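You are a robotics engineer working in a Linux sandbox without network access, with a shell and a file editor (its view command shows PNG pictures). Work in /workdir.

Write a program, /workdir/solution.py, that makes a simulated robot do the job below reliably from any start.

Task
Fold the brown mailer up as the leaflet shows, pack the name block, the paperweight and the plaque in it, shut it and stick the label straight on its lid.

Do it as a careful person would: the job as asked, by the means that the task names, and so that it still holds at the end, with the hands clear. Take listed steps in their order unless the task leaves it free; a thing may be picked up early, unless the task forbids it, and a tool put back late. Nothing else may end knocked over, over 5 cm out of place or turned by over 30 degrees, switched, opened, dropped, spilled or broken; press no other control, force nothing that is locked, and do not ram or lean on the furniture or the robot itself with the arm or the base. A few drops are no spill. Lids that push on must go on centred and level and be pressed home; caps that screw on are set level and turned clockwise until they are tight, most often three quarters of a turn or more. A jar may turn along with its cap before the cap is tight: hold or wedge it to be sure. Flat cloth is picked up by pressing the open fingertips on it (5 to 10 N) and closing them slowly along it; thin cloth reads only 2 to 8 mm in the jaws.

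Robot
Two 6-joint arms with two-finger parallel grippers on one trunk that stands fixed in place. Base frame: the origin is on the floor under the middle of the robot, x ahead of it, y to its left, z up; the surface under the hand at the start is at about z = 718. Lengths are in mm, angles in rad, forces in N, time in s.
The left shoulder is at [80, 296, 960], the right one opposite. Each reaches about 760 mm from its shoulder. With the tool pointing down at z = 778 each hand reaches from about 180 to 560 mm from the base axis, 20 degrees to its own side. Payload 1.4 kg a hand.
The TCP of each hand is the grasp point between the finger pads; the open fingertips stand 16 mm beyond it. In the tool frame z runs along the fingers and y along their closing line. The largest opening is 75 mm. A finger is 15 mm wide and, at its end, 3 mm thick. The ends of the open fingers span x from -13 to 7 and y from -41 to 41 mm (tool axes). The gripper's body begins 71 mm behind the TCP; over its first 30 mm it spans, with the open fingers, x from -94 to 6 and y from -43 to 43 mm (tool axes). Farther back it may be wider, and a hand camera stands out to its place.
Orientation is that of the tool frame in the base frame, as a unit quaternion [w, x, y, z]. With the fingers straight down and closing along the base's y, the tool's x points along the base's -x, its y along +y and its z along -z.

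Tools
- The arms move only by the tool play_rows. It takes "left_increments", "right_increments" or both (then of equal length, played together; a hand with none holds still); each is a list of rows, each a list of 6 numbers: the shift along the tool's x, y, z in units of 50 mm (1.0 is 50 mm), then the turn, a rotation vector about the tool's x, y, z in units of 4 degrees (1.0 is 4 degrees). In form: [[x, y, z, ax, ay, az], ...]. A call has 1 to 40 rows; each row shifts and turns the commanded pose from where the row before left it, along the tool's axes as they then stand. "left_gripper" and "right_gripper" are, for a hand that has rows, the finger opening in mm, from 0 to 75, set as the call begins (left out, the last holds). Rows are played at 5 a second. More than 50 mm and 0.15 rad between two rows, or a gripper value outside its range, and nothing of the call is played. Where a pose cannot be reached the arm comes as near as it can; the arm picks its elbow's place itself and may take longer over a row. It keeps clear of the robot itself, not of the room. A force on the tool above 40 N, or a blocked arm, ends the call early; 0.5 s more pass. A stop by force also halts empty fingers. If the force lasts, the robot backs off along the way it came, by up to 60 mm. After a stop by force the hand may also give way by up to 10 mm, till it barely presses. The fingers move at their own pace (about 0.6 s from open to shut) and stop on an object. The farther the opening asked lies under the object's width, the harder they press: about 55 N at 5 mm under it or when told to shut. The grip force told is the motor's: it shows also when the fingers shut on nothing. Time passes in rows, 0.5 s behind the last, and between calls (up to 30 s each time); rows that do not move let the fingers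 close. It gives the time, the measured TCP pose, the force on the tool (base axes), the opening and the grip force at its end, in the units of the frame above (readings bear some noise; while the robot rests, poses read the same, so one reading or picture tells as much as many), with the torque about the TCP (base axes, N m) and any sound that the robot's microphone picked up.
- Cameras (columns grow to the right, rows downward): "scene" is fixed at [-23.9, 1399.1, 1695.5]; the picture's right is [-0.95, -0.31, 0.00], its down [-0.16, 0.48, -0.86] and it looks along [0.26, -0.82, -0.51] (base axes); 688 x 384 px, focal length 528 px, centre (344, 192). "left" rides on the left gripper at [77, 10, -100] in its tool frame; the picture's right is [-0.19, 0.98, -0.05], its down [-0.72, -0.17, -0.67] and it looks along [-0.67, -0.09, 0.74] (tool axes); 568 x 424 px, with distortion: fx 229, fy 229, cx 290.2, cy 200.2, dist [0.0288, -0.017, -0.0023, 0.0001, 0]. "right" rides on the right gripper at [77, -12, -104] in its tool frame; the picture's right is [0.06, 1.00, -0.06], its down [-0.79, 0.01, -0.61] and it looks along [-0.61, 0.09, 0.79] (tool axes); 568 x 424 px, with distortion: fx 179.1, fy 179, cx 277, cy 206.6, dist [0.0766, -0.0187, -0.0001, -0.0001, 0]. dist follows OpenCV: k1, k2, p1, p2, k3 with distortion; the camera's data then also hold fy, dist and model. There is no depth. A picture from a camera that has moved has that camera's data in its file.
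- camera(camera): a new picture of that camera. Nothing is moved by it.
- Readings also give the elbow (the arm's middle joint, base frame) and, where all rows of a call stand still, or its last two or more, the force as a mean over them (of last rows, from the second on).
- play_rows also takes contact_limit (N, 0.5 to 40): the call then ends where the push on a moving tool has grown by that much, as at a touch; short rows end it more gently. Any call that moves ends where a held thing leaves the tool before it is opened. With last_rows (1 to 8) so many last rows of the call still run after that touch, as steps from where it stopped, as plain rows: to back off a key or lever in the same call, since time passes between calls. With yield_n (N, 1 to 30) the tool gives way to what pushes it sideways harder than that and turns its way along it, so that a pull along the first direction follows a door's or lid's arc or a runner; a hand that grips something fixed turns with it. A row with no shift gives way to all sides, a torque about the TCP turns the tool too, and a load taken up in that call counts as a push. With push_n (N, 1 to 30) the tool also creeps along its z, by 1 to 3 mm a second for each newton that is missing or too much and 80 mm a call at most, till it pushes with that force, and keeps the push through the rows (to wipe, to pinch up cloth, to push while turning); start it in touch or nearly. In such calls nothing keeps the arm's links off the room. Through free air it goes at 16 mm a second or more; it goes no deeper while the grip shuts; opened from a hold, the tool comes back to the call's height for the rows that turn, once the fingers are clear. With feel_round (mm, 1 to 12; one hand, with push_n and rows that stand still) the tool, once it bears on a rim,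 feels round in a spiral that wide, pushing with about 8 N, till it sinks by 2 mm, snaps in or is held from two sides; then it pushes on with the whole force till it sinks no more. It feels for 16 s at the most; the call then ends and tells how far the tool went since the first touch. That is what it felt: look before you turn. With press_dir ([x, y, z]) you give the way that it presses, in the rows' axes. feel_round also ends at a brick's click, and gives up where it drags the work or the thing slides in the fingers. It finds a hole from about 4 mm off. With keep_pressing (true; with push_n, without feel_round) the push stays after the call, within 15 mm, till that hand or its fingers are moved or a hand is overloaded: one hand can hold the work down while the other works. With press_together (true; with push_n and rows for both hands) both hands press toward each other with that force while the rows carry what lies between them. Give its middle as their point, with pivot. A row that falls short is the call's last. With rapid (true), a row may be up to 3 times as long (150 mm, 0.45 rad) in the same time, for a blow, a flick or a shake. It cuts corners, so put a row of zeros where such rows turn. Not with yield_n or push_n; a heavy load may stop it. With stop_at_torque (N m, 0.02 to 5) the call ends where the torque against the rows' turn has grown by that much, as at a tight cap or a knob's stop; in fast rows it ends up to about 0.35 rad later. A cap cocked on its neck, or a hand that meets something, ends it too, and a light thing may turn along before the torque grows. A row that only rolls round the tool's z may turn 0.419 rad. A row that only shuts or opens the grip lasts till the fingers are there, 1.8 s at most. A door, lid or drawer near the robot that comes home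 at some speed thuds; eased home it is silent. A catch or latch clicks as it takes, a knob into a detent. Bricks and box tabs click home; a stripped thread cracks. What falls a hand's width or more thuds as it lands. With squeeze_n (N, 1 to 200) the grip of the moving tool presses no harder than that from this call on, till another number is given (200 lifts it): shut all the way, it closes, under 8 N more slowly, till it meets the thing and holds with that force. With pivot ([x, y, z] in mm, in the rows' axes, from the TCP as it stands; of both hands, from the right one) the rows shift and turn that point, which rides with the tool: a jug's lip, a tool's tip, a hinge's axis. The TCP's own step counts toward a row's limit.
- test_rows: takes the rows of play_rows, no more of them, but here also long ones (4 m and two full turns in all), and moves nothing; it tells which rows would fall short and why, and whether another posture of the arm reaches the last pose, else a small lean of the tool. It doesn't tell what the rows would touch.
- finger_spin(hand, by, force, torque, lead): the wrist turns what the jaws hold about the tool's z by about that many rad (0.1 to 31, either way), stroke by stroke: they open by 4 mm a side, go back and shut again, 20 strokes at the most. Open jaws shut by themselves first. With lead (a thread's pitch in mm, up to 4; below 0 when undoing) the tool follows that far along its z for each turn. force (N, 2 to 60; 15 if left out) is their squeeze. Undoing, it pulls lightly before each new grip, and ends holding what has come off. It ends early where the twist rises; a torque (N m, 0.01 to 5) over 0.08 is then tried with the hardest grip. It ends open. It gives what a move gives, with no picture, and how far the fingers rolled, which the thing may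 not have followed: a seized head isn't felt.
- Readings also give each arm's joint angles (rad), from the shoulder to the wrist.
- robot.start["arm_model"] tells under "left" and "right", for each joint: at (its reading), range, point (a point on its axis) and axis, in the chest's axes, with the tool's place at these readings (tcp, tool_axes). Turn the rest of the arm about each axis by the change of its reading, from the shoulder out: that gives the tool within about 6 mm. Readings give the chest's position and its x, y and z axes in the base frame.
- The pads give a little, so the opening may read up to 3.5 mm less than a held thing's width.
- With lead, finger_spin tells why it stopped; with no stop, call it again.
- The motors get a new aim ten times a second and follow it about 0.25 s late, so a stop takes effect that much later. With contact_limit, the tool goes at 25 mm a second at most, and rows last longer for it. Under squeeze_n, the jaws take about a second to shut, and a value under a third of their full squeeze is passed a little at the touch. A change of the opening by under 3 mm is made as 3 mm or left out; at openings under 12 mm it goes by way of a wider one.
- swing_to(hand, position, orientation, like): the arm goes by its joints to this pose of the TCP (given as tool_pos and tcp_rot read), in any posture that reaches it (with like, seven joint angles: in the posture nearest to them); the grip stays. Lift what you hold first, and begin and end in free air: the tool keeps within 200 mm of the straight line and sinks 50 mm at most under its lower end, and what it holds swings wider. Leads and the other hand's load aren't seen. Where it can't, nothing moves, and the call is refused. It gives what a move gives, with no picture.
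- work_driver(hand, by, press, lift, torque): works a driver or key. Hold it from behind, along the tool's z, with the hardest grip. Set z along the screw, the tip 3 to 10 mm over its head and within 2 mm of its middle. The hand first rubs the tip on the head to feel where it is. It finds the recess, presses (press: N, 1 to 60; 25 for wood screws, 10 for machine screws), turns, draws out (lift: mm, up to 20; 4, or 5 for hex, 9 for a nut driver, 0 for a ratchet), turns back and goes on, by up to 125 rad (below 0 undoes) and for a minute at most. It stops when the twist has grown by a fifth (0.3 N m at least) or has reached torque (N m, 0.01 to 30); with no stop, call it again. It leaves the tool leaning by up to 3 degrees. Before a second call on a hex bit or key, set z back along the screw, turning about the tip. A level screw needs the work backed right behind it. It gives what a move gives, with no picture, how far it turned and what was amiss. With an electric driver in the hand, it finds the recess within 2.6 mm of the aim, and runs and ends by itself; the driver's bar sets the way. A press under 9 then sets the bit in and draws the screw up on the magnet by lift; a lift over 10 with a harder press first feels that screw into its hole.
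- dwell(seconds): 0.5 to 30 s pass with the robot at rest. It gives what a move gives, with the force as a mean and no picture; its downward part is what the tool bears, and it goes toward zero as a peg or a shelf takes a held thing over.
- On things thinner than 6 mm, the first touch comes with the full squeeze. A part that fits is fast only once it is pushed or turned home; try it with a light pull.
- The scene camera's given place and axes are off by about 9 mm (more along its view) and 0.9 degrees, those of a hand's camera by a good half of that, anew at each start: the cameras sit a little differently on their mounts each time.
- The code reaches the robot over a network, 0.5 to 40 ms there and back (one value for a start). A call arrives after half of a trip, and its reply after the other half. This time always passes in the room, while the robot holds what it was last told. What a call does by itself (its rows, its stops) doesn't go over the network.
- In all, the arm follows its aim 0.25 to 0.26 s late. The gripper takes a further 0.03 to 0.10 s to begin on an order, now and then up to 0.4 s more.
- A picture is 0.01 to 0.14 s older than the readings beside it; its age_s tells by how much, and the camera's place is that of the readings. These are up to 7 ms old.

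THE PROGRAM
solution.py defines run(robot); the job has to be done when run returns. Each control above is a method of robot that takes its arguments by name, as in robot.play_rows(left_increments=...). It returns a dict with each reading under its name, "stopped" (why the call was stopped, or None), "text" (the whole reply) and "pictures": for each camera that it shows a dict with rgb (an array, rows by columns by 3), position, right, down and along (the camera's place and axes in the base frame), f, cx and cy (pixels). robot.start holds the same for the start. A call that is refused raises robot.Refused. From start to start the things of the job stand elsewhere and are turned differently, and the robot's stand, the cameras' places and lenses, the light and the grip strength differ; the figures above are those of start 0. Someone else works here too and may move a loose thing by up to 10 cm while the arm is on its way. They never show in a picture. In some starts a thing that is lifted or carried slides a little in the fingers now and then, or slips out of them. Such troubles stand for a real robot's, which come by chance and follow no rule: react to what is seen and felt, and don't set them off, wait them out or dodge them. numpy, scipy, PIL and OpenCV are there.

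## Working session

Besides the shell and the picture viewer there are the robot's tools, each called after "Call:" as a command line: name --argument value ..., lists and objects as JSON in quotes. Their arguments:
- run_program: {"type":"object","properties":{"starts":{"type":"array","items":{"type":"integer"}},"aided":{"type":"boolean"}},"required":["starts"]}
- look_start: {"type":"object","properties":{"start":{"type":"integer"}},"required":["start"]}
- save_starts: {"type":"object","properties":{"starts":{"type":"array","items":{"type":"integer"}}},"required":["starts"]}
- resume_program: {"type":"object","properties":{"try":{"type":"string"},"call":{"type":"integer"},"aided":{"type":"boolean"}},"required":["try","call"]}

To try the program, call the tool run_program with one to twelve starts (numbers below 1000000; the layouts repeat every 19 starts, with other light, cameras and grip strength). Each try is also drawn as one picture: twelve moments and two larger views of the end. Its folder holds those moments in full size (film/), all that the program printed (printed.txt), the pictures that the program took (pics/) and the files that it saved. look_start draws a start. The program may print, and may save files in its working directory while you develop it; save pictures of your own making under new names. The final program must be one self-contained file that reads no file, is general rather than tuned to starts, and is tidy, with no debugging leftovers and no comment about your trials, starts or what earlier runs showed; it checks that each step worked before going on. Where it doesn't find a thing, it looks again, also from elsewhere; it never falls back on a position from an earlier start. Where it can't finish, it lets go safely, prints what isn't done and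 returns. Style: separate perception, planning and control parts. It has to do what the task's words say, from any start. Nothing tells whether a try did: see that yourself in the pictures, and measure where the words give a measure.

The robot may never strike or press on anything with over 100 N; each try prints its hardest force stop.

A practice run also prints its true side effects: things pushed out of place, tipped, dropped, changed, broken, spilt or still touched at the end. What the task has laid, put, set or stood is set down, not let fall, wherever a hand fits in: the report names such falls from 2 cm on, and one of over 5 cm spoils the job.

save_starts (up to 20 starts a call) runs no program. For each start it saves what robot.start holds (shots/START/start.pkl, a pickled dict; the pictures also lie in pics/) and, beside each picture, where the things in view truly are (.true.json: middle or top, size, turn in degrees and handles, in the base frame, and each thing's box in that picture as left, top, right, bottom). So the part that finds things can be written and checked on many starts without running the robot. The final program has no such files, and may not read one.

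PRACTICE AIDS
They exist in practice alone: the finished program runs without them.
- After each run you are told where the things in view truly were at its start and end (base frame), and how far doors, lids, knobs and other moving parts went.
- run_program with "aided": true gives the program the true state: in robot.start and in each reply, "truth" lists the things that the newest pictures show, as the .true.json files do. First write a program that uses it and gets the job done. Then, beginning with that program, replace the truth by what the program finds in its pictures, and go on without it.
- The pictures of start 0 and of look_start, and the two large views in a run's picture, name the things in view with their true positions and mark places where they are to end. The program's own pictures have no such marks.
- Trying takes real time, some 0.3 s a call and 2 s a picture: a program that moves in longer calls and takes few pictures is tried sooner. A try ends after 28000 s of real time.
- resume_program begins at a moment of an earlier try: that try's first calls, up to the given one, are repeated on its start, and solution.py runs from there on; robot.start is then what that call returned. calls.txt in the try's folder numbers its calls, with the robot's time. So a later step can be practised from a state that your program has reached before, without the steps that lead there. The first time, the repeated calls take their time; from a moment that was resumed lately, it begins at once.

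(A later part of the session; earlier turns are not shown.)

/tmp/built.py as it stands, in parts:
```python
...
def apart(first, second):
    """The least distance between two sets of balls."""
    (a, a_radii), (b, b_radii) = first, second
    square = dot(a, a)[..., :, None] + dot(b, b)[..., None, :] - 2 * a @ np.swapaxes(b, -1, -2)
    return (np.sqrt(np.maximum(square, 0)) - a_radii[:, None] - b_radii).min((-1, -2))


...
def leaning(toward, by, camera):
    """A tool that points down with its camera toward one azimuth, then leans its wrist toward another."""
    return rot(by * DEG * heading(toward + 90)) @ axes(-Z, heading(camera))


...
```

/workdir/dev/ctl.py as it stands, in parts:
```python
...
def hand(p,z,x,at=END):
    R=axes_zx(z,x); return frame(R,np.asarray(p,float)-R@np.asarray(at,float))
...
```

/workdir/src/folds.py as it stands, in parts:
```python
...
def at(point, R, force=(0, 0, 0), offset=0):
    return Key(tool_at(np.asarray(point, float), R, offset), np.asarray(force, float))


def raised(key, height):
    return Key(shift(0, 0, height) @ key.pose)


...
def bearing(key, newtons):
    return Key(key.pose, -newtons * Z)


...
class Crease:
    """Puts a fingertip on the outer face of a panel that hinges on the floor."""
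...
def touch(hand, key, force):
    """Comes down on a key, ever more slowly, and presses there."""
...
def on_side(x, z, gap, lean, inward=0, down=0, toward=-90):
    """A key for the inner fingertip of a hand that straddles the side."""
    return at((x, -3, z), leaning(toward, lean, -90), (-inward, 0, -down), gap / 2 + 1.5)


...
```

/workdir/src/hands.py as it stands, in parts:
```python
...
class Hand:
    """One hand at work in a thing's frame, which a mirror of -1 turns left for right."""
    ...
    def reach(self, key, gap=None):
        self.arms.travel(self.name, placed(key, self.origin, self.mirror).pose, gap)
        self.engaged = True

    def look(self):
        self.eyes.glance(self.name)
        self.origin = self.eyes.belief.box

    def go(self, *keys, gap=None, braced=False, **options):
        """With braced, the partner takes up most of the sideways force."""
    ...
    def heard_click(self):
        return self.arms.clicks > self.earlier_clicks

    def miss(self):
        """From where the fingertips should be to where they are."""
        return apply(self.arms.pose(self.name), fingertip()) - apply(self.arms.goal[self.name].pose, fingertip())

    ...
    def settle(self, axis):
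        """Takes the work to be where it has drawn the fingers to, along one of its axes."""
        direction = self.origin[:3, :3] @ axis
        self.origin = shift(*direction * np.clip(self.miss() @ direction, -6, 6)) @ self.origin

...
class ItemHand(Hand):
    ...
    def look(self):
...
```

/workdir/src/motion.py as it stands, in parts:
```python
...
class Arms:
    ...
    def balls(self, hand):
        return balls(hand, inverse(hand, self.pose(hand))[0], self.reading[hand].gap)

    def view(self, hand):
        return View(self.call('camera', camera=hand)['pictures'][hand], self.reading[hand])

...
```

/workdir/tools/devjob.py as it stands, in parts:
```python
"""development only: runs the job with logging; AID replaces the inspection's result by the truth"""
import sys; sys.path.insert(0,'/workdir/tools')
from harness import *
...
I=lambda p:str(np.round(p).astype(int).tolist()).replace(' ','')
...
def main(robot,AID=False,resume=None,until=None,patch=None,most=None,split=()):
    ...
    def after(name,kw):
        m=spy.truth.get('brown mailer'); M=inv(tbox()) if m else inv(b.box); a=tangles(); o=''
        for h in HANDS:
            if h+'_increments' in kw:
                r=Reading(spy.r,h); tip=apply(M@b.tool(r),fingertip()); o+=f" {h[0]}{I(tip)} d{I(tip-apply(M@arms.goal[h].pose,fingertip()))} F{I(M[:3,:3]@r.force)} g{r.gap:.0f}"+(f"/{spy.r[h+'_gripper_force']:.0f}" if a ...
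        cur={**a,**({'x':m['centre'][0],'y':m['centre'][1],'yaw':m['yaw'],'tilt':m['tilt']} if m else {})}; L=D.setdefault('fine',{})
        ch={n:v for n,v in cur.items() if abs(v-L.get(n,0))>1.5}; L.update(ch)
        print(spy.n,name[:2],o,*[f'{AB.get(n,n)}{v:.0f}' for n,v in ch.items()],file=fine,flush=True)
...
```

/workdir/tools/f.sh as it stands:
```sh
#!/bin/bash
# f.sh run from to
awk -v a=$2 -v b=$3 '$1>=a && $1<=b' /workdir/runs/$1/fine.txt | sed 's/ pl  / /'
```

```bash
cd /workdir && sed -n 1,96p src/arm.py | grep -v '^$' | sed -n 5,200p; cat src/route.py | sed -n 1,30p; sed -n 1,125p src/planner.py
```

```text
HANDS = ('left', 'right')
SIDE = {'left': 1, 'right': -1}
OTHER = {'left': 'right', 'right': 'left'}
SHOULDER = {hand: np.array([60, 300 * SIDE[hand], 960.]) for hand in HANDS}
LIMITS = np.array([[-2.5, -1.535, .28, -1.535, -1.535, -2.059], [2.5, 2.059, 3.05, 1.535, 1.535, 2.059]])
UPPER_ARM, FOREARM, CRANK, WRIST = 264, np.hypot(60, 245), np.arctan2(60, 245), 74
WRIST_TO_TCP = np.array([44, 0, 166.3])
JOINT_LEVER = np.array([450, 450, 350, 250, 200, 130.])
JOINT_STIFFNESS = np.array([290, 280, 225, 13.2, 13.2, 13.2]) * 1e3
JOINT_LAG = np.array([.002, .002, .002, .009, .009, .009])
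FINGER_BALLS = np.array([(1, 1.5, 10, 6), (-6, 2, -4, 11), (-4, 5, -24, 11), (-26, 5, -26, 12),
                         (-8, 10, -50, 15), (-40, 10, -52, 17), (-74, 10, -58, 18)])
HAND_BALLS = np.array([(x, y, -88, 31) for x in (-21, -67) for y in (-20, 20)]
                      + [(-44, 0, -125, 36), (-44, 0, -166, 36), (35, 0, -111, 16), (82, 0, -110, 24)])
TRUNK = [solid(np.eye(4), (-200, -436, 785), (164, 436, 866)),
         solid(np.eye(4), (0, -370, 860), (125, -235, 1000)),
         solid(np.eye(4), (0, 235, 860), (125, 370, 1000))]
def fingertip(offset=0):
    """A point of the fingers' ends, this far along their closing line."""
    return np.array([1, offset, 16.])
def leaning(toward, by, camera):
    """A tool that points down with its camera toward one azimuth, then leans its wrist toward another."""
    return rot(by * DEG * heading(toward + 90)) @ axes(-Z, heading(camera))
def tool_at(point, R, offset=0):
    return frame(R, point - R @ fingertip(offset))
def forward(hand, q):
    """Tool frames, joint places and joint axes for joint angles."""
    base = turn(2, q[..., 0])
    places = [SHOULDER[hand] + reach * base[..., 0] for reach in (0, 20)]
    for length, pitch in ((UPPER_ARM, q[..., 1]), (FOREARM, q[..., 1] + q[..., 2] - CRANK),
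                          (WRIST, q[..., 1:4].sum(-1))):
        link = base @ turn(1, pitch)
        places.append(places[-1] + length * link[..., 2])
    R = link @ turn(0, q[..., 4]) @ turn(2, q[..., 5])
    return (frame(R, places[-1] + R @ WRIST_TO_TCP), np.stack(places + places[-1:], -2),
            np.stack([base[..., 2]] + 3 * [base[..., 1]] + [link[..., 0], R[..., 2]], -2))
def inverse(hand, T):
    """Joint angles for tool frames, and how far they stay from the limits (below 0: out of reach)."""
    wrist = T[..., :3, 3] - T[..., :3, :3] @ WRIST_TO_TCP - SHOULDER[hand]
    azimuth = np.arctan2(wrist[..., 1], wrist[..., 0])
    R = turn(2, -azimuth) @ T[..., :3, :3]
    pitch = np.arctan2(R[..., 0, 2], R[..., 2, 2]) % (2 * np.pi)
    out, up = norm(wrist[..., :2]) - 20 - WRIST * np.sin(pitch), wrist[..., 2] - WRIST * np.cos(pitch)
    stretch = (out ** 2 + up ** 2 - UPPER_ARM ** 2 - FOREARM ** 2) / (2 * UPPER_ARM * FOREARM)
    bend = np.arccos(np.clip(stretch, -1, 1))
    rise = np.arctan2(out, up) - np.arctan2(FOREARM * np.sin(bend), UPPER_ARM + FOREARM * np.cos(bend))
    q = np.stack([azimuth, rise, bend + CRANK, pitch - rise - bend - CRANK,
                  -np.arcsin(np.clip(R[..., 1, 2], -1, 1)), np.arctan2(R[..., 1, 0], R[..., 1, 1])], -1)
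    return q, np.minimum(np.minimum(q - LIMITS[0], LIMITS[1] - q).min(-1), .94 - stretch)
def loaded(hand, q, force):
    """The joint angles to ask for, so that the soft arm rests at q and its fingertips exert the force."""
    T, places, joint_axes = forward(hand, q)
    tip = T[..., :3, :3] @ fingertip() + T[..., :3, 3]
    return q + dot(np.cross(joint_axes, tip[..., None, :] - places), force[..., None, :]) / JOINT_STIFFNESS
def balls(hand, q, gap):
    """Centres and radii of balls that cover the fingers, the hand and the forearm."""
    T, places, joint_axes = forward(hand, q)
    finger = FINGER_BALLS + [0, gap / 2, 0, 0]
    tool = np.vstack([finger, finger * [1, -1, 1, 1], HAND_BALLS])
    elbow, knuckle, wrist = (places[..., i, :] for i in (2, 3, 4))
    arm = [wrist - 66 * joint_axes[..., 4, :], (wrist + knuckle) / 2 - 34 * joint_axes[..., 4, :]]
    arm += [knuckle + share * (elbow - knuckle) for share in (0, .25, .5, .75, 1)]
    return (np.concatenate([apply(T, tool[:, :3]), np.stack(arm, -2)], -2),
            np.r_[tool[:, 3], 37, 28, 48, 36, 36, 45, 55])
class Reading:
    """What the motors of one arm tell."""
    def __init__(self, reply, hand):
        w, *xyz = reply[hand + '_tcp_rot']
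        self.hand = hand
        self.pose = frame(Rotation.from_quat([*xyz, w]).as_matrix(), reply[hand + '_tool_pos'])
        self.joints = inverse(hand, self.pose)[0]
        self.gap = reply[hand + '_finger_gap']
        self.force = np.array(reply[hand + '_ft_force'])
from things import *

# ======================================================================================================
# Planning: ways for one arm
# ======================================================================================================


def joint_distance(a, b):
    return norm((a - b) * JOINT_LEVER)


def resample(points, lengths, step):
    """Evenly spaced points along a path whose legs have these lengths."""
    along = np.r_[0, np.cumsum(lengths)]
    stops = np.linspace(0, along[-1], int(along[-1] / step) + 2)
    return np.stack([np.interp(stops, along, column) for column in np.transpose(points)], 1)


def find_route(start, goal, room, berth):
    """Joint angles from start to goal that keep room(q) at the berth, by growing two random trees."""
    random = np.random.default_rng(0)
    at_start, at_goal = room(np.array([start, goal])) - 2

    def roomy(q):
        near_ends = np.minimum(at_start + joint_distance(q, start) / 10, at_goal + joint_distance(q, goal) / 10)
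        return (room(q) >= np.minimum(berth, near_ends)).all()

    def free(a, b):
        q = np.linspace(a, b, int(joint_distance(a, b) / 10) + 2)
        return roomy(q[::5]) and roomy(q)
from steps import *

# ======================================================================================================
# Planning: where the mailer has to lie for each step, and how it gets there
# ======================================================================================================

PLACES = grid(np.arange(220, 561, 20), np.arange(-260, 321, 20), np.arange(-180, 180, 10))
PLACE_STEP, PLACE_UNITS = PLACES[1, 1, 1] - PLACES[0, 0, 0], np.array([1, 1, 200 * DEG])
NEIGHBOURS = grid(*[(-1, 0, 1)] * 3)
STRIDES = norm(NEIGHBOURS * PLACE_STEP * PLACE_UNITS)
LID_ACTIONS = fold_back, bend_wing, crimp_wing, bend_tuck, shut_lid
AMPLE, MOVE_COST, NEVER = 20, 200, 1e6


class Ghost:
    """Stands in for a hand, and only notes where an action would take it."""

    def __init__(self, angles):
        self.angles, self.track, self.gap = angles, [], 0

    def reach(self, key, gap=None):
        self.go(key, gap=gap)

    def go(self, *keys, gap=None, **_):
        self.gap = self.gap if gap is None else gap
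        self.track += [(key, self.gap) for key in keys]

    def grip(self, *_):
        self.gap = 0

    def miss(self):
        return np.zeros(3)

    def __getattr__(self, _):
        return lambda *_: None


def rehearse(role, angles):
    """The keys of a role that differ enough to need a check each, with the fingers' gap; the last one first."""
    ghost = Ghost(angles if role.mirror > 0 else swap_sides(angles))
    role.act(ghost)
    traits = np.array([np.r_[apply(key.pose, [fingertip(), -WRIST_TO_TCP]).ravel(), 4 * key.force, gap]
                       for key, gap in ghost.track])
    chosen = [len(traits) - 1]
    while (distance := norm(traits[:, None] - traits[chosen]).min(1)).max() > 35:
        chosen.append(distance.argmax())
    return [ghost.track[i] for i in chosen]


def open_lid(angles):
    """The lid with its flaps as solids in the mailer's frame, while it stands up."""
    if angles.get('back', 0) < 60 or angles['lid'] > 60:
        return []
    return [panel for name, panel in zip(NAMES, panel_solids(np.eye(4), angles)) if hangs_on(name, 'lid')]


def nearest_cell(place):
    offsets = PLACES - place
    offsets[..., 2] = wrap(offsets[..., 2])
    return np.unravel_index(norm(offsets * PLACE_UNITS).argmin(), PLACES.shape[:3])


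def descend(start, cost, toll):
    """The path of places along which the cost falls most steeply."""
    cell, moves = nearest_cell(start), NEIGHBOURS.reshape(-1, 3).astype(int)
    path = [np.r_[PLACES[cell][:2], start[2] + wrap(PLACES[cell][2] - start[2])]]
    while True:
        around = (cell + moves) % cost.shape
        onward = (cost + toll)[tuple(around.T)] + STRIDES.ravel()
        if onward.min() > cost[cell] + .01:
            break
        cell = tuple(around[onward.argmin()])
        path.append(path[-1] + moves[onward.argmin()] * PLACE_STEP)
    path = np.array([start, *path[1:-1], path[-1]])
    path[1:-1] = (path[:-2] + path[1:-1] + path[2:]) / 3
    return resample(path, norm(np.diff(path, axis=0) * PLACE_UNITS), 12)


def alike(name, places):
    """For each place of an item, those that can't be told from it."""
    return places[..., None, :] + np.outer(np.arange(0, 360, 180 if ITEMS[name].corner_count == 4 else 20), Z)


class Planner:
    def __init__(self, scene):
        self.scene, self.belief = scene, scene.belief
        self.known_maps = {}

    def role_ease(self, role, angles, origins, solids=None):
        """The room to spare (mm; below 0: impossible) for a role at many origins, and its postures there."""
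        ease, postures, orders = np.full(len(origins), float(AMPLE)), [], []
        for key, gap in rehearse(role, angles):
            live, (q, asked) = ease > 0, np.zeros((2, len(origins), 6))
            T, force = placed(key, origins[live], role.mirror)
            q[live], margin = inverse(role.hand, T)
            asked[live] = loaded(role.hand, q[live], force) - self.belief.joint_errors(role.hand)
            margin = np.minimum(margin, np.minimum(asked - LIMITS[0], LIMITS[1] - asked)[live].min(-1) - .03)
            tips = apply(T, [fingertip()])[:, 0]
            borne = np.where(tips[:, 2] < self.belief.table + 5, self.scene.over_table(tips) - 8 - gap / 2, AMPLE)
            ease[live] = np.min([ease[live], 150 * margin, borne], 0)
            postures.append((q, gap))
            orders.append(asked)
        lid = [] if role.action in LID_ACTIONS else open_lid(angles)
        for (q, gap), asked in zip(postures, orders):
            live = ease > 0
            centres, radii = balls(role.hand, q[live], gap)
            above = (centres[..., 2] - radii)[:, 2 * len(FINGER_BALLS):].min(-1) - self.belief.table
            ease[live] = np.min([ease[live], clearance(centres, radii, solids or self.scene.fixtures()) - 5, 3 * above,
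                                 clearance(*balls(role.hand, asked[live], gap), TRUNK) - 6,
                                 clearance(apply(np.linalg.inv(origins[live]), centres), radii, lid) + 10], 0)
        return ease, postures

    def way_eases(self, ways, angles, origins, enough=np.inf):
        """The room to spare for each way (one role, or a worker and a holder) at each origin."""
        known = {role: self.role_ease(role, angles, origins) for role in {role for way in ways for role in way}}
        eases = np.array([np.min([known[role][0] for role in way], 0) for way in ways])
        served = np.zeros(len(origins), bool)
        for ease, (worker, *holders) in zip(eases, ways):
            ease[served] = 0
            for holder, (q, gap) in product(holders, known[worker][1]):
                live, (held, held_gap) = ease > 0, known[holder][1][0]
                if live.any():
                    distance = apart(balls(worker.hand, q[live], gap), balls(holder.hand, held[live], held_gap))
                    ease[live] = np.minimum(ease[live], 3 * distance)
            served |= ease > enough
```

```bash
cd /workdir && cat > solution.py <<'E'
import sys; sys.path.insert(0,'/workdir/tools')
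from devjob import *
import folds
def patch(job,spy,L):
    old=folds.set_tabs
    def tabs(hand,lean):
        if not isinstance(hand,Hand): return old(hand,lean)
        def key(x,z,gap,down=0): return on_side(x,z,gap,lean,0,down)
        o=Hand(hand.eyes,hand.partner,hand.mirror)
        def say(t):
            a=L['tangles'](); r=spy.r; h=hand.name
            print(t,spy.n,'o%.1f t%.1f i%.1f'%tuple(a[h+' '+n] for n in('outer','top','inner')),'f%.0f b%.0f'%(a['front'],a['back']),'g%.1f/%.0f'%(r[h+'_finger_gap'],r[h+'_gripper_force']),'F%.0f'%r[o.name+'_ft_force'][2],I(o.miss()),hand.heard_click(),'apart%.0f'%apart(job.arms.balls('left'),job.arms.balls('right')))
        hand.go(key(70, 22, 20), key(78.5, 26, 10), gap=0, step=3, hold=4, squeeze_n=200); say('pinch')
        hand.settle(X); o.origin=hand.origin
        hand.go(key(78, 24, 13), gap=13, hold=2); say('open')
        hand.go(key(78.5, 20, 10), gap=9, hold=4); say('g9')
        k=at((77,22,55),leaning(180+10,30,180+10))
        o.go(at((-20,0,25),leaning(195,35,195)),at((10,10,85),leaning(195,35,195)))
        o.go(raised(k,25),gap=0,hold=2); say('above')
        job.arms.view('left');job.arms.view('right')
        touch(o,k,7); say('7')
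        job.arms.view('left');job.arms.view('right')
        for f in (12,16,20,25,30):
            o.go(bearing(k,f),hold=1); say(f)
        o.go(k); o.go(raised(k,25)); say('up')
        hand.go(key(69, 20, 30), gap=30, hold=2); say('open')
        raise KeyboardInterrupt
    folds.set_tabs=tabs
def run(robot): main(robot,resume='108_start58/at439',patch=patch)
E
```

```text
(no output)
```

Call:
resume_program --try "108_start58" --call 439 --aided true

```text
start 58: the program ran to its end; ended at 1568 s after 185 calls; force stops 2, the hardest at 44 N; side effects: none; picture: runs/110_start58/film.png
truly, at the start (base frame, mm): brown mailer middle [268.0, 51.0, 714.0], turned -99.0 degrees; name block middle [263.0, 327.0, 722.0], turned -121.0 degrees; brown mailer inside top [272.0, 50.0, 716.0], turned -99.0 degrees; paperweight middle [461.0, 191.0, 721.0], turned -138.0 degrees; plaque middle [355.0, 290.0, 721.0], turned -44.0 degrees; label middle [353.0, -410.0, 788.0], turned -89.0 degrees; brown mailer right outer wall middle [250.0, -64.0, 714.0], turned to -0.0 degrees (shut 90.0, open 0.0); brown mailer right wall top middle [246.0, -94.0, 714.0], turned to 0.0 degrees (shut 90.0, open 0.0); brown mailer right back ear middle [330.0, -68.0, 714.0], turned to 0.0 degrees (shut 90.0, open 0.0); brown mailer right inner wall middle [241.0, -124.0, 714.0], turned to 0.0 degrees (shut 90.0, open 0.0); brown mailer right front ear middle [173.0, -44.0, 714.0], turned to -0.0 degrees (shut 90.0, open 0.0); brown mailer back wall middle [348.0, 39.0, 714.0], turned to -0.0 degrees (shut 90.0, open 0.0); brown mailer front wall middle [188.0, 63.0, 714.0], turned to 0.0 degrees (shut 90.0, open 0.0); brown mailer left inner wall middle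 [295.0, 226.0, 714.0], turned to 0.0 degrees (shut 90.0, open 0.0); brown mailer left wall top middle [290.0, 196.0, 714.0], turned to 0.0 degrees (shut 90.0, open 0.0); brown mailer right lid wing middle [413.0, -69.0, 714.0], turned to 0.0 degrees (shut 90.0, open 0.0)
truly, at the end (base frame, mm): brown mailer middle [362.0, 45.0, 756.0], turned -96.0 degrees; name block middle [263.0, 327.0, 722.0], turned -121.0 degrees; brown mailer inside top [365.0, 45.0, 754.0], turned -96.0 degrees; paperweight middle [437.0, 427.0, 721.0], turned -142.0 degrees; plaque middle [355.0, 290.0, 721.0], turned -44.0 degrees; label middle [353.0, -410.0, 788.0], turned -89.0 degrees; label feeder middle [396.0, -409.0, 750.0], turned -89.0 degrees; brown mailer left inner wall middle [418.0, 203.0, 785.0], turned to 0.8 degrees (shut 90.0, open 0.0); brown mailer left wall top middle [400.0, 182.0, 773.0], turned to 10.8 degrees (shut 90.0, open 0.0); brown mailer left front ear middle [374.0, 130.0, 802.0], turned to 89.2 degrees (shut 90.0, open 0.0); brown mailer left outer wall middle [385.0, 156.0, 764.0], turned to 27.8 degrees (shut 90.0, open 0.0); brown mailer front wall middle [349.0, 47.0, 819.0], turned to 80.7 degrees (shut 90.0, open 0.0); brown mailer right wall top middle [386.0, -80.0, 785.0], turned to 40.7 degrees (shut 90.0, open 0.0); brown mailer left back ear middle [420.0, 126.0, 744.0], turned to 86.4 degrees (shut 90.0, open 0.0); brown mailer right front ear middle [355.0, -40.0, 802.0], turned to 88.9 degrees (shut 90.0, open 0.0); brown mailer right inner wall middle [397.0, -55.0, 791.0], turned to 70.3 degrees (shut 90.0, open 0.0)
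truly, parts that move: brown mailer right outer wall turns from 90 (shut) to 0 (open) degrees: -0 at the start, -0 to 92 on the way, 52.5 at the end; brown mailer right wall top turns from 90 (shut) to 0 (open) degrees: 0 at the start, 0 to 75.7 on the way, 40.7 at the end; brown mailer right back ear turns from 90 (shut) to 0 (open) degrees: 0 at the start, 0 to 101.6 on the way, 84.4 at the end; brown mailer right inner wall turns from 90 (shut) to 0 (open) degrees: 0 at the start, 0 to 119.4 on the way, 70.3 at the end; brown mailer right front ear turns from 90 (shut) to 0 (open) degrees: -0 at the start, -0 to 109.8 on the way, 88.9 at the end; brown mailer back wall turns from 90 (shut) to 0 (open) degrees: -0 at the start, -0 to 92.1 on the way, 73 at the end; brown mailer front wall turns from 90 (shut) to 0 (open) degrees: 0 at the start, 0 to 92.7 on the way, 80.7 at the end; brown mailer left inner wall turns from 90 (shut) to 0 (open) degrees: 0 at the start, 0 to 2.1 on the way, 0.8 at the end
pinch 467 o90.0 t66.4 i113.5 f82 b82 g8.5/50 F18 [-5,1,-4] False apart18
open 468 o89.5 t65.3 i107.6 f82 b82 g13.7/1 F17 [-5,1,-4] False apart16
g9 469 o89.6 t65.8 i109.0 f82 b82 g12.9/0 F17 [-5,1,-4] False apart14
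pinch 586 o90.4 t61.0 i118.7 f87 b81 g8.3/51 F18 [-4,2,-2] False apart26
open 587 o89.8 t60.5 i112.6 f87 b81 g13.4/1 F17 [-4,2,-2] False apart26
g9 588 o89.8 t62.5 i112.3 f87 b81 g12.7/1 F18 [-4,2,-2] False apart24
```

```bash
cd /workdir && cat runs/110_start58/log.txt | grep -v glance | cut -c1-260; tools/f.sh 110_start58 466 480 | cut -c1-130
```

```text
STEP 10 roll the right side in @ 439
fold 439 r+1 fold_side[0, 28] r0 + l-1 pin_upright[35, 16, 50] r0
> 470 left hand out of reach, approached as far as the arm can: row 5 (row 5: the arm would meet the other arm; short by 9.0 mm and 0.0 rad)
!! 474 a move ended early (out of reach) @ fold:82 fold_side:246 tabs:18
= 486 t1239 [417,41,-91] f82 b78 ro51 rt41 ri68 lfe89 lo25 lt11 err[1,0,0,1] rt+14 ri-16 lt-10
fold 486 r+1 fold_side[0, 28] r0 + l-1 pin_upright[35, 16, 50] r2
> 507 stopped in row 3 (right hand): the force on the tool passed its limit at 44 N (the readings are from after the stop); the commanded pose is now the measured one
> 509 stopped (right hand): the force on the tool passed its limit at 44 N (the readings are from after the stop); the commanded pose is now the measured one
!! 514 the side is caught on the ears @ fold:82 fold_side:244 expect:242
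= 526 t1327 [417,48,-92] f87 b81 err[2,1,0,1] rt+10 ri-10 lt-10
fold 526 r+1 fold_side[0, 20] r1 + l-1 pin_upright[35, 16, 50] r0
!! 551 the side is caught on the ears @ fold:82 fold_side:244 expect:242
= 563 t1411 [419,50,-92] f84 err[1,0,0,1] rt+10 ri-10 lt-10
fold 563 r+1 fold_side[0, 28] r0 + l-1 pin_upright[25, 16, 50] r3
> 589 left hand out of reach, approached as far as the arm can: row 7 (row 7: the arm would meet the other arm; short by 14.0 mm and 0.0 rad)
!! 593 a move ended early (out of reach) @ fold:82 fold_side:246 tabs:18
!! 605 lost 1 4
!! 614 lost 2 4
!! 623 lost 3 4
!! 623 the mailer cannot be made out @ inspect:120
END 10 !474 a move ended early (out of reach) !514 the side is caught on the ears !551 the side is caught on the ears !593 a move ended early (out of reach) !623 the mailer cannot be made out STOP the mailer cannot be made out [362,45,-96] tilt53 f81 b73 l-26 
466 r[78,-4,22] d[-2,2,-1] F[0,-1,2] g34 rfe89 rbe89 ro88 ri73
467 r[87,-4,24] d[-2,3,-3] F[-6,4,-7] g8/50 ro90 rt66 ri114
468 r[85,-4,24] d[-3,2,-1] F[0,-1,0] g14 ri108
469 r[84,-5,21] d[-2,2,1] F[1,-3,3] g13
470 l[-2,1,56] d[-15,-6,-30] F[0,0,-3] g50 ri113 x430
471 r[85,-5,22] d[0,0,0] F[-2,2,3] g8/49
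472 r[83,-6,25] d[5,-2,-5] F[-1,3,-4] g8/49 x416 y37 tilt2
473 l[-7,14,5] d[3,-1,2] F[-1,0,0] g50
474 l[-26,9,63] d[-1,-2,1] F[1,2,-2] g50
475 sw 
476 sw  y40
477 r[398,-138,292] d[0,0,-1] F[-1,3,2] g75 b78 ri68 yaw-91 tilt0
478 l[-27,-16,153] d[-1,-1,0] F[-3,-3,-1] g75
480 l[-53,26,153] d[0,-1,0] F[0,0,2] g75
```

```bash
cd /workdir && cat > tools/x_tabs.py <<'E'
import sys; sys.path.insert(0,'/workdir/tools')
from devjob import *
import folds
def teller(hand,spy,L):
    def say(t):
        a=L['tangles'](); r=spy.r; h=hand.name
        print(t,spy.n,'o%.0f t%.1f i%.1f'%tuple(a[h+' '+n] for n in('outer','top','inner')),'f%.0f b%.0f'%(a['front'],a['back']),'g%.1f/%.0f'%(r[h+'_finger_gap'],r[h+'_gripper_force']),'F%.0f'%r[h+'_ft_force'][2],I(hand.miss()),'CLICK'*hand.heard_click())
    return say
E
cat > solution.py <<'E'
import sys; sys.path.insert(0,'/workdir/tools')
from x_tabs import *
def patch(job,spy,L):
    old=folds.set_tabs
    def tabs(hand,lean):
        if not isinstance(hand,Hand): return old(hand,lean)
        def key(x,z,gap,down=0): return on_side(x,z,gap,lean,0,down)
        say=teller(hand,spy,L)
        hand.go(key(70, 22, 20), key(78.5, 26, 10), gap=0, step=3, hold=4, squeeze_n=200); say('pinch')
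        hand.settle(X)
        for sq,z in ((13,44),(17,44),(17,30),(21,44)):
            hand.go(key(76, 26, 16), gap=16, hold=2,squeeze_n=200); hand.go(key(76, z, 16)); say('open')
            hand.go(key(78.5, z, 10), gap=0, hold=8,squeeze_n=7.5); say('7.5')
            hand.go(key(78.5, z, 10), gap=0, hold=4,squeeze_n=sq); say(sq)
            hand.go(key(78.5, z, 10), hold=4); say(sq)
            for down,dz in((sq,0),(1.3*sq,3),(1.3*sq,7)):
                hand.go(key(78.5, z-dz, 10, down), step=2, hold=1); say('  d%.0f'%down)
            hand.go(key(78.5, z-7, 10))
            if hand.heard_click(): break
        hand.go(key(69, 20, 30), gap=30, hold=2,squeeze_n=200); hand.go(key(69, 70, 30))
        raise KeyboardInterrupt
    folds.set_tabs=tabs
def run(robot): main(robot,resume='108_start58/at439',patch=patch,most=1)
E
```

```text
(no output)
```

Call:
resume_program --try "108_start58" --call 439 --aided true

```text
start 58: the program ran to its end; ended at 1269 s after 72 calls; force stops 0; side effects: none; picture: runs/111_start58/film.png
truly, at the start (base frame, mm): brown mailer middle [268.0, 51.0, 714.0], turned -99.0 degrees; name block middle [263.0, 327.0, 722.0], turned -121.0 degrees; brown mailer inside top [272.0, 50.0, 716.0], turned -99.0 degrees; paperweight middle [461.0, 191.0, 721.0], turned -138.0 degrees; plaque middle [355.0, 290.0, 721.0], turned -44.0 degrees; label middle [353.0, -410.0, 788.0], turned -89.0 degrees; brown mailer right outer wall middle [250.0, -64.0, 714.0], turned to -0.0 degrees (shut 90.0, open 0.0); brown mailer right wall top middle [246.0, -94.0, 714.0], turned to 0.0 degrees (shut 90.0, open 0.0); brown mailer right back ear middle [330.0, -68.0, 714.0], turned to 0.0 degrees (shut 90.0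, open 0.0); brown mailer right inner wall middle [241.0, -124.0, 714.0], turned to 0.0 degrees (shut 90.0, open 0.0); brown mailer right front ear middle [173.0, -44.0, 714.0], turned to -0.0 degrees (shut 90.0, open 0.0); brown mailer back wall middle [348.0, 39.0, 714.0], turned to -0.0 degrees (shut 90.0, open 0.0); brown mailer front wall middle [188.0, 63.0, 714.0], turned to 0.0 degrees (shut 90.0, open 0.0); brown mailer left inner wall middle [295.0, 226.0, 714.0], turned to 0.0 degrees (shut 90.0, open 0.0); brown mailer left wall top middle [290.0, 196.0, 714.0], turned to 0.0 degrees (shut 90.0, open 0.0); brown mailer right lid wing middle [413.0, -69.0, 714.0], turned to 0.0 degrees (shut 90.0, open 0.0)
truly, at the end (base frame, mm): brown mailer middle [431.0, 44.0, 714.0], turned -90.0 degrees; name block middle [263.0, 327.0, 722.0], turned -121.0 degrees; brown mailer inside top [435.0, 44.0, 716.0], turned -90.0 degrees; paperweight middle [437.0, 427.0, 721.0], turned -142.0 degrees; plaque middle [355.0, 290.0, 721.0], turned -44.0 degrees; label middle [353.0, -410.0, 788.0], turned -89.0 degrees; label feeder middle [396.0, -409.0, 750.0], turned -89.0 degrees; brown mailer left inner wall middle [432.0, 209.0, 758.0], turned to 1.1 degrees (shut 90.0, open 0.0); brown mailer left wall top middle [432.0, 185.0, 739.0], turned to 11.1 degrees (shut 90.0, open 0.0); brown mailer left front ear middle [397.0, 129.0, 743.0], turned to 88.7 degrees (shut 90.0, open 0.0); brown mailer left lid wing middle [523.0, 140.0, 812.0], turned to 0.0 degrees (shut 90.0, open 0.0); brown mailer left outer wall middle [432.0, 157.0, 726.0], turned to 25.0 degrees (shut 90.0, open 0.0); brown mailer left back ear middle [466.0, 130.0, 743.0], turned to 86.9 degrees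 (shut 90.0, open 0.0); brown mailer right wall top middle [431.0, -79.0, 761.0], turned to 41.2 degrees (shut 90.0, open 0.0); brown mailer right inner wall middle [431.0, -53.0, 772.0], turned to 70.6 degrees (shut 90.0, open 0.0); brown mailer front wall middle [374.0, 44.0, 741.0], turned to 81.7 degrees (shut 90.0, open 0.0)
truly, parts that move: brown mailer right outer wall turns from 90 (shut) to 0 (open) degrees: -0 at the start, -0 to 92 on the way, 51.3 at the end; brown mailer right wall top turns from 90 (shut) to 0 (open) degrees: 0 at the start, 0 to 76.5 on the way, 41.2 at the end; brown mailer right back ear turns from 90 (shut) to 0 (open) degrees: 0 at the start, 0 to 101.8 on the way, 85.3 at the end; brown mailer right inner wall turns from 90 (shut) to 0 (open) degrees: 0 at the start, 0 to 118.5 on the way, 70.6 at the end; brown mailer right front ear turns from 90 (shut) to 0 (open) degrees: -0 at the start, -0 to 103.7 on the way, 87.7 at the end; brown mailer back wall turns from 90 (shut) to 0 (open) degrees: -0 at the start, -0 to 92.1 on the way, 81.5 at the end; brown mailer front wall turns from 90 (shut) to 0 (open) degrees: 0 at the start, 0 to 89.6 on the way, 81.7 at the end; brown mailer left inner wall turns from 90 (shut) to 0 (open) degrees: 0 at the start, 0 to 2.1 on the way, 1.1 at the end
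pinch 467 o90 t66.7 i113.2 f82 b82 g8.5/51 F-7 [3,2,-2] 
open 469 o89 t59.7 i99.9 f82 b82 g15.9/1 F-3 [0,3,-2] 
7.5 470 o90 t63.8 i116.0 f82 b82 g8.5/26 F0 [-1,1,-2] 
13 471 o90 t63.7 i116.0 f82 b82 g8.5/27 F0 [-1,1,-2] 
13 472 o90 t63.7 i116.1 f82 b82 g8.5/26 F1 [-1,1,-2] 
  d13 473 o90 t63.5 i116.2 f82 b82 g8.5/27 F14 [-3,-1,-4] 
  d17 474 o90 t63.6 i116.1 f82 b82 g8.5/26 F24 [-5,-1,-4] 
  d17 475 o90 t64.1 i115.7 f82 b82 g8.5/26 F26 [-6,-3,-3] 
open 478 o89 t58.5 i101.7 f82 b82 g15.9/1 F-2 [0,2,-2] 
7.5 479 o90 t63.9 i115.9 f82 b82 g8.5/34 F0 [-1,1,-1] 
17 480 o90 t63.8 i115.9 f82 b82 g8.5/35 F-0 [-1,1,-1] 
17 481 o90 t63.7 i116.0 f82 b82 g8.5/34 F1 [-1,1,-1] 
  d17 482 o90 t63.5 i116.2 f82 b82 g8.5/34 F19 [-5,-1,-5] 
  d22 483 o90 t63.6 i116.2 f82 b82 g8.5/34 F26 [-8,-4,-8] 
  d22 484 o90 t63.6 i116.1 f82 b82 g8.5/34 F31 [-8,-5,-5] 
open 487 o89 t63.8 i105.7 f82 b82 g15.0/1 F-2 [1,3,-1] 
7.5 488 o90 t66.2 i113.7 f82 b82 g8.7/22 F1 [0,1,-1] 
17 489 o90 t66.2 i113.7 f82 b82 g8.7/22 F1 [0,1,-1] 
17 490 o90 t66.2 i113.7 f82 b82 g8.7/22 F1 [0,1,-1] 
  d17 491 o90 t66.2 i113.7 f82 b82 g8.7/22 F19 [-4,-1,-4] 
  d22 492 o90 t68.1 i111.8 f82 b82 g8.8/22 F26 [-7,-4,-8] 
  d22 493 o90 t69.0 i111.0 f82 b82 g8.8/23 F28 [-6,-5,-6] 
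open 496 o89 t57.0 i101.8 f82 b82 g16.2/2 F-1 [-1,2,-1] 
7.5 497 o90 t61.1 i118.4 f82 b82 g8.5/23 F-0 [-2,1,-1] 
21 498 o90 t61.1 i118.5 f82 b82 g8.5/23 F0 [-2,1,-1] 
21 499 o90 t61.0 i118.5 f82 b82 g8.5/23 F-0 [-2,1,-1] 
  d21 500 o90 t61.2 i118.4 f82 b82 g8.5/23 F22 [-8,-3,-7] 
  d27 501 o90 t69.1 i110.9 f82 b82 g8.8/24 F30 [-10,-5,-10] 
  d27 502 o90 t70.9 i109.2 f82 b82 g9.0/25 F31 [-10,-5,-8]
```

```bash
cd /workdir && cat > solution.py <<'E'
import sys; sys.path.insert(0,'/workdir/tools')
from x_tabs import *
import steps as S
def patch(job,spy,L):
    old=folds.fold_side
    def fold_side(hand,tilt,lean):
        if not isinstance(hand,Hand): return old(hand,tilt,lean)
        def key(x, z, gap, *load, **more): return on_side(x, z, gap, lean, *load, **more)
        say=teller(hand,spy,L)
        crease = Crease('right outer', -27, -1, tilt)
        hand.reach(crease.key(15, 135, 30), 0)
        hand.look()
        hand.go(crease.key(12, 104, 40), *(crease.key(fold, radius, 38, lift=1.5)
                                           for fold, radius in ((24, 86), (40, 76), (55, 70), (68, 70))),
                key(95, 72, 0, 2, toward=-55), step=15)
        hand.go(key(80, 76, 44, 4, 1), key(68, 72, 44, 4, 3), key(60, 61, 44, 3, 4), gap=44, step=8, squeeze_n=200); say('61')
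        hand.go(key(57, 53, 44, 2, 5),step=8); say('53')
        hand.go(key(68, 52, 21, 2, 5),gap=21,hold=2); say('close')
        for z,d in ((50,9),(46,9),(41,8),(35,6),(28,4),(23,3)):
            hand.go(key(68, z, 21, 1, d),step=3); say(z)
        hand.go(key(70, 22, 20), key(78.5, 26, 10), gap=0, step=3, hold=4); say('pinch')
        hand.settle(X)
        for g in (9,8.5,8.5):
            hand.go(key(77, 26, 14), gap=14, hold=3); say('open')
            hand.go(key(78.5, 26, 10), gap=g, hold=7); say(g)
            for z,d in ((24,8),(20,12),(16,12)):
                hand.go(key(78.5, z, 10, 0, d), step=2, hold=1); say('  d%.0f'%d)
            hand.go(key(78.5, 16, 10))
            if hand.heard_click(): break
        hand.go(key(69, 20, 30), gap=30, hold=2,squeeze_n=200); hand.go(key(69, 70, 30))
        raise KeyboardInterrupt
    S.fold_side=fold_side
def run(robot): main(robot,resume='108_start58/at439',patch=patch,most=1)
E
```

```text
(no output)
```

Call:
resume_program --try "108_start58" --call 439 --aided true

```text
start 58: the program ran to its end; ended at 1253 s after 63 calls; force stops 0; side effects: none; picture: runs/112_start58/film.png
truly, at the start (base frame, mm): brown mailer middle [268.0, 51.0, 714.0], turned -99.0 degrees; name block middle [263.0, 327.0, 722.0], turned -121.0 degrees; brown mailer inside top [272.0, 50.0, 716.0], turned -99.0 degrees; paperweight middle [461.0, 191.0, 721.0], turned -138.0 degrees; plaque middle [355.0, 290.0, 721.0], turned -44.0 degrees; label middle [353.0, -410.0, 788.0], turned -89.0 degrees; brown mailer right outer wall middle [250.0, -64.0, 714.0], turned to -0.0 degrees (shut 90.0, open 0.0); brown mailer right wall top middle [246.0, -94.0, 714.0], turned to 0.0 degrees (shut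 90.0, open 0.0); brown mailer right back ear middle [330.0, -68.0, 714.0], turned to 0.0 degrees (shut 90.0, open 0.0); brown mailer right inner wall middle [241.0, -124.0, 714.0], turned to 0.0 degrees (shut 90.0, open 0.0); brown mailer right front ear middle [173.0, -44.0, 714.0], turned to -0.0 degrees (shut 90.0, open 0.0); brown mailer back wall middle [348.0, 39.0, 714.0], turned to -0.0 degrees (shut 90.0, open 0.0); brown mailer front wall middle [188.0, 63.0, 714.0], turned to 0.0 degrees (shut 90.0, open 0.0); brown mailer left inner wall middle [295.0, 226.0, 714.0], turned to 0.0 degrees (shut 90.0, open 0.0); brown mailer left wall top middle [290.0, 196.0, 714.0], turned to 0.0 degrees (shut 90.0, open 0.0); brown mailer right lid wing middle [413.0, -69.0, 714.0], turned to 0.0 degrees (shut 90.0, open 0.0)
truly, at the end (base frame, mm): brown mailer middle [426.0, 44.0, 714.0], turned -89.0 degrees; name block middle [263.0, 327.0, 722.0], turned -121.0 degrees; brown mailer inside top [430.0, 44.0, 716.0], turned -89.0 degrees; paperweight middle [437.0, 427.0, 721.0], turned -142.0 degrees; plaque middle [355.0, 290.0, 721.0], turned -44.0 degrees; label middle [353.0, -410.0, 788.0], turned -89.0 degrees; label feeder middle [396.0, -409.0, 750.0], turned -89.0 degrees; brown mailer left inner wall middle [423.0, 209.0, 757.0], turned to 1.0 degrees (shut 90.0, open 0.0); brown mailer left wall top middle [424.0, 185.0, 739.0], turned to 11.0 degrees (shut 90.0, open 0.0); brown mailer left lid wing middle [505.0, 143.0, 816.0], turned to 0.0 degrees (shut 90.0, open 0.0); brown mailer left front ear middle [393.0, 129.0, 741.0], turned to 88.3 degrees (shut 90.0, open 0.0); brown mailer left outer wall middle [424.0, 157.0, 726.0], turned to 24.8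 degrees (shut 90.0, open 0.0); brown mailer left back ear middle [456.0, 131.0, 741.0], turned to 86.9 degrees (shut 90.0, open 0.0); brown mailer front wall middle [372.0, 43.0, 741.0], turned to 87.5 degrees (shut 90.0, open 0.0); brown mailer tuck flap middle [542.0, 46.0, 882.0], turned to -1.3 degrees (shut 90.0, open 0.0); brown mailer right wall top middle [428.0, -41.0, 770.0], turned to 79.4 degrees (shut 90.0, open 0.0)
truly, parts that move: brown mailer right outer wall turns from 90 (shut) to 0 (open) degrees: -0 at the start, -0 to 91.7 on the way, 89.6 at the end; brown mailer right wall top turns from 90 (shut) to 0 (open) degrees: 0 at the start, 0 to 86.2 on the way, 79.4 at the end; brown mailer right back ear turns from 90 (shut) to 0 (open) degrees: 0 at the start, 0 to 99.7 on the way, 89.5 at the end; brown mailer right inner wall turns from 90 (shut) to 0 (open) degrees: 0 at the start, 0 to 111.5 on the way, 99.8 at the end; brown mailer right front ear turns from 90 (shut) to 0 (open) degrees: -0 at the start, -0 to 103 on the way, 89.5 at the end; brown mailer back wall turns from 90 (shut) to 0 (open) degrees: -0 at the start, -0 to 92.1 on the way, 87.7 at the end; brown mailer front wall turns from 90 (shut) to 0 (open) degrees: 0 at the start, 0 to 89.4 on the way, 87.5 at the end; brown mailer left inner wall turns from 90 (shut) to 0 (open) degrees: 0 at the start, 0 to 2.1 on the way, 1 at the end
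61 464 o92 t76.5 i10.4 f83 b81 g44.1/0 F4 [-1,3,-2] 
53 465 o92 t79.6 i25.6 f83 b81 g44.2/0 F4 [0,4,-1] 
close 466 o91 t81.8 i30.9 f83 b82 g22.4/6 F7 [0,6,-1] 
50 467 o91 t82.4 i39.4 f83 b82 g21.6/2 F9 [0,3,-2] 
46 468 o88 t81.2 i69.6 f83 b83 g20.9/3 F3 [-3,1,-7] 
41 469 o88 t83.7 i70.0 f83 b83 g20.7/0 F3 [-4,2,-6] 
35 470 o88 t85.2 i72.2 f83 b83 g20.8/1 F4 [-4,2,-4] 
28 471 o89 t85.7 i75.4 f83 b83 g20.8/1 F4 [-3,2,-3] 
23 472 o89 t86.2 i76.8 f83 b83 g20.8/2 F3 [-2,2,-2] 
pinch 473 o90 t68.5 i111.5 f83 b83 g8.6/38 F-4 [0,1,-3] 
open 474 o89 t69.9 i102.8 f83 b83 g13.7/0 F-1 [1,3,-2] 
9 478 o90 t70.0 i109.8 f83 b83 g9.4/3 F0 [1,1,0] 
  d8 479 o90 t74.4 i105.8 f83 b83 g9.4/3 F6 [-1,1,-3] 
  d12 480 o90 t75.6 i104.6 f83 b83 g9.4/4 F6 [-2,0,-5] 
  d12 481 o90 t77.4 i102.9 f83 b83 g9.4/4 F7 [-3,0,-6] 
open 483 o90 t76.5 i102.5 f83 b83 g14.4/0 F-2 [-1,-1,-1] 
8.5 484 o90 t76.7 i103.6 f83 b83 g8.8/30 F-0 [-1,0,-1] 
  d8 485 o90 t76.7 i103.6 f83 b83 g8.8/30 F12 [-3,0,-1] 
  d12 486 o90 t77.2 i103.1 f83 b83 g8.8/30 F26 [-4,-1,1] 
  d12 487 o90 t78.0 i102.3 f83 b83 g8.8/30 F28 [-4,-2,1] 
open 489 o90 t77.3 i101.7 f83 b83 g13.9/0 F-2 [-1,-1,-2] 
8.5 490 o90 t77.4 i102.9 f83 b83 g9.4/8 F1 [-1,0,-2] 
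  d8 491 o90 t78.6 i101.7 f83 b83 g9.4/8 F10 [-3,-1,-2] 
  d12 492 o90 t80.1 i100.3 f83 b83 g9.4/8 F11 [-3,-1,-4] 
  d12 493 o90 t80.2 i100.1 f83 b83 g9.4/8 F11 [-3,0,-4] CLICK
```

```bash
cd /workdir && cat > solution.py <<'E'
import sys; sys.path.insert(0,'/workdir/tools')
from x_tabs import *
def patch(job,spy,L):
    old=folds.set_tabs
    def tabs(hand,lean):
        if not isinstance(hand,Hand): return old(hand,lean)
        def key(x,z,gap,down=0): return on_side(x,z,gap,lean,0,down)
        say=teller(hand,spy,L)
        hand.go(key(70, 22, 20), key(78.5, 26, 10), gap=0, step=3, hold=4, squeeze_n=200); say('pinch')
        hand.settle(X)
        for g in (9,8.8,8.6,8.4,8.8,8.6,8.4,8.8,8.6,8.4):
            hand.go(key(77, 20, 14), gap=14, hold=1); hand.go(key(77, 28, 14)); say('open')
            hand.go(key(78.5, 28, 10), gap=g, hold=6); say(g)
            if spy.r[hand.name+'_gripper_force']>19: continue
            hand.go(key(78.5, 28, 10, 6),key(78.5, 14, 10, 6), step=1.2, hold=1); say('  stroke')
            if hand.heard_click(): break
        hand.go(key(69, 20, 30), gap=30, hold=2,squeeze_n=200); hand.go(key(69, 70, 30)); say('off')
        raise KeyboardInterrupt
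    folds.set_tabs=tabs
def run(robot): main(robot,resume='108_start58/at439',patch=patch,most=1)
E
```

```text
(no output)
```

Call:
resume_program --try "108_start58" --call 439 --aided true

```text
start 58: the program ran to its end; ended at 1275 s after 78 calls; force stops 0; side effects: none; picture: runs/113_start58/film.png
truly, at the start (base frame, mm): brown mailer middle [268.0, 51.0, 714.0], turned -99.0 degrees; name block middle [263.0, 327.0, 722.0], turned -121.0 degrees; brown mailer inside top [272.0, 50.0, 716.0], turned -99.0 degrees; paperweight middle [461.0, 191.0, 721.0], turned -138.0 degrees; plaque middle [355.0, 290.0, 721.0], turned -44.0 degrees; label middle [353.0, -410.0, 788.0], turned -89.0 degrees; brown mailer right outer wall middle [250.0, -64.0, 714.0], turned to -0.0 degrees (shut 90.0, open 0.0); brown mailer right wall top middle [246.0, -94.0, 714.0], turned to 0.0 degrees (shut 90.0, open 0.0); brown mailer right back ear middle [330.0, -68.0, 714.0], turned to 0.0 degrees (shut 90.0, open 0.0); brown mailer right inner wall middle [241.0, -124.0, 714.0], turned to 0.0 degrees (shut 90.0, open 0.0); brown mailer right front ear middle [173.0, -44.0, 714.0], turned to -0.0 degrees (shut 90.0, open 0.0); brown mailer back wall middle [348.0, 39.0, 714.0], turned to -0.0 degrees (shut 90.0, open 0.0); brown mailer front wall middle [188.0, 63.0, 714.0], turned to 0.0 degrees (shut 90.0, open 0.0); brown mailer left inner wall middle [295.0, 226.0, 714.0], turned to 0.0 degrees (shut 90.0, open 0.0); brown mailer left wall top middle [290.0, 196.0, 714.0], turned to 0.0 degrees (shut 90.0, open 0.0); brown mailer right lid wing middle [413.0, -69.0, 714.0], turned to 0.0 degrees (shut 90.0, open 0.0)
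truly, at the end (base frame, mm): brown mailer middle [430.0, 46.0, 714.0], turned -90.0 degrees; name block middle [263.0, 327.0, 722.0], turned -121.0 degrees; brown mailer inside top [434.0, 46.0, 716.0], turned -90.0 degrees; paperweight middle [437.0, 427.0, 721.0], turned -142.0 degrees; plaque middle [355.0, 290.0, 721.0], turned -44.0 degrees; label middle [353.0, -410.0, 788.0], turned -89.0 degrees; label feeder middle [396.0, -409.0, 750.0], turned -89.0 degrees; brown mailer left inner wall middle [430.0, 211.0, 758.0], turned to 1.1 degrees (shut 90.0, open 0.0); brown mailer left wall top middle [430.0, 187.0, 740.0], turned to 11.2 degrees (shut 90.0, open 0.0); brown mailer left front ear middle [396.0, 131.0, 743.0], turned to 89.0 degrees (shut 90.0, open 0.0); brown mailer left lid wing middle [521.0, 143.0, 812.0], turned to 0.0 degrees (shut 90.0, open 0.0); brown mailer left outer wall middle [430.0, 159.0, 726.0], turned to 25.5 degrees (shut 90.0, open 0.0); brown mailer left back ear middle [464.0, 132.0, 743.0], turned to 86.9 degrees (shut 90.0, open 0.0); brown mailer right wall top middle [429.0, -76.0, 760.0], turned to 44.1 degrees (shut 90.0, open 0.0); brown mailer right inner wall middle [429.0, -51.0, 772.0], turned to 66.2 degrees (shut 90.0, open 0.0); brown mailer front wall middle [372.0, 46.0, 741.0], turned to 82.0 degrees (shut 90.0, open 0.0)
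truly, parts that move: brown mailer right outer wall turns from 90 (shut) to 0 (open) degrees: -0 at the start, -0 to 91.5 on the way, 51.1 at the end; brown mailer right wall top turns from 90 (shut) to 0 (open) degrees: 0 at the start, 0 to 80.9 on the way, 44.1 at the end; brown mailer right back ear turns from 90 (shut) to 0 (open) degrees: 0 at the start, 0 to 99.3 on the way, 85.3 at the end; brown mailer right inner wall turns from 90 (shut) to 0 (open) degrees: 0 at the start, 0 to 112.5 on the way, 66.2 at the end; brown mailer right front ear turns from 90 (shut) to 0 (open) degrees: -0 at the start, -0 to 100.1 on the way, 87.7 at the end; brown mailer back wall turns from 90 (shut) to 0 (open) degrees: -0 at the start, -0 to 92.1 on the way, 81.5 at the end; brown mailer front wall turns from 90 (shut) to 0 (open) degrees: 0 at the start, 0 to 89.7 on the way, 82 at the end; brown mailer left inner wall turns from 90 (shut) to 0 (open) degrees: 0 at the start, 0 to 2.1 on the way, 1.1 at the end
pinch 467 o90 t67.4 i112.5 f83 b82 g8.5/51 F-7 [3,3,-2] 
open 469 o90 t68.9 i105.2 f83 b82 g12.5/1 F-2 [2,2,0] 
9 470 o90 t67.9 i112.0 f83 b82 g8.5/51 F-1 [1,1,0] 
open 472 o89 t67.5 i102.3 f83 b82 g15.1/0 F-1 [1,3,-1] 
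8.8 473 o90 t68.9 i111.1 f83 b82 g9.2/5 F0 [0,2,0] 
  stroke 474 o90 t71.4 i108.7 f83 b82 g9.2/5 F9 [0,1,-1] 
open 476 o89 t66.1 i105.4 f83 b82 g14.4/1 F-0 [0,3,-3] 
8.6 480 o90 t68.5 i111.6 f82 b82 g8.5/50 F-5 [-1,1,-2] 
open 482 o89 t67.8 i105.3 f82 b82 g14.4/1 F-0 [1,1,0] 
8.4 483 o90 t69.0 i111.0 f82 b82 g8.7/31 F0 [0,1,0] 
open 485 o89 t67.7 i104.1 f82 b82 g13.9/0 F-2 [0,3,0] 
8.8 486 o90 t68.7 i111.3 f82 b82 g8.8/31 F-1 [1,0,1] 
open 488 o89 t67.8 i104.2 f82 b82 g13.9/1 F-4 [1,2,0] 
8.6 492 o90 t68.7 i111.3 f82 b82 g9.1/7 F1 [0,1,0] 
  stroke 493 o90 t70.1 i109.9 f82 b82 g9.2/8 F11 [1,0,1] 
open 495 o89 t65.9 i105.1 f82 b82 g14.4/1 F-1 [1,3,0] 
8.4 496 o90 t68.7 i111.3 f82 b82 g8.8/21 F0 [0,1,-1] 
open 498 o89 t67.4 i104.2 f82 b82 g14.0/1 F-2 [0,2,-1] 
8.8 499 o90 t69.0 i111.0 f82 b82 g9.2/6 F0 [0,1,-1] 
  stroke 500 o90 t69.9 i110.1 f82 b82 g9.2/7 F10 [0,1,2] 
open 502 o89 t65.2 i105.4 f82 b82 g14.4/0 F-0 [1,2,1] 
8.6 506 o90 t68.4 i111.6 f82 b82 g8.5/51 F-1 [0,1,0] 
open 508 o89 t66.5 i104.9 f82 b82 g14.0/1 F-1 [1,2,0] 
8.4 509 o90 t68.3 i111.7 f82 b82 g8.8/24 F0 [0,1,0] 
off 511 o52 t44.2 i66.5 f82 b82 g29.8/0 F-2 [-1,-1,-1]
```

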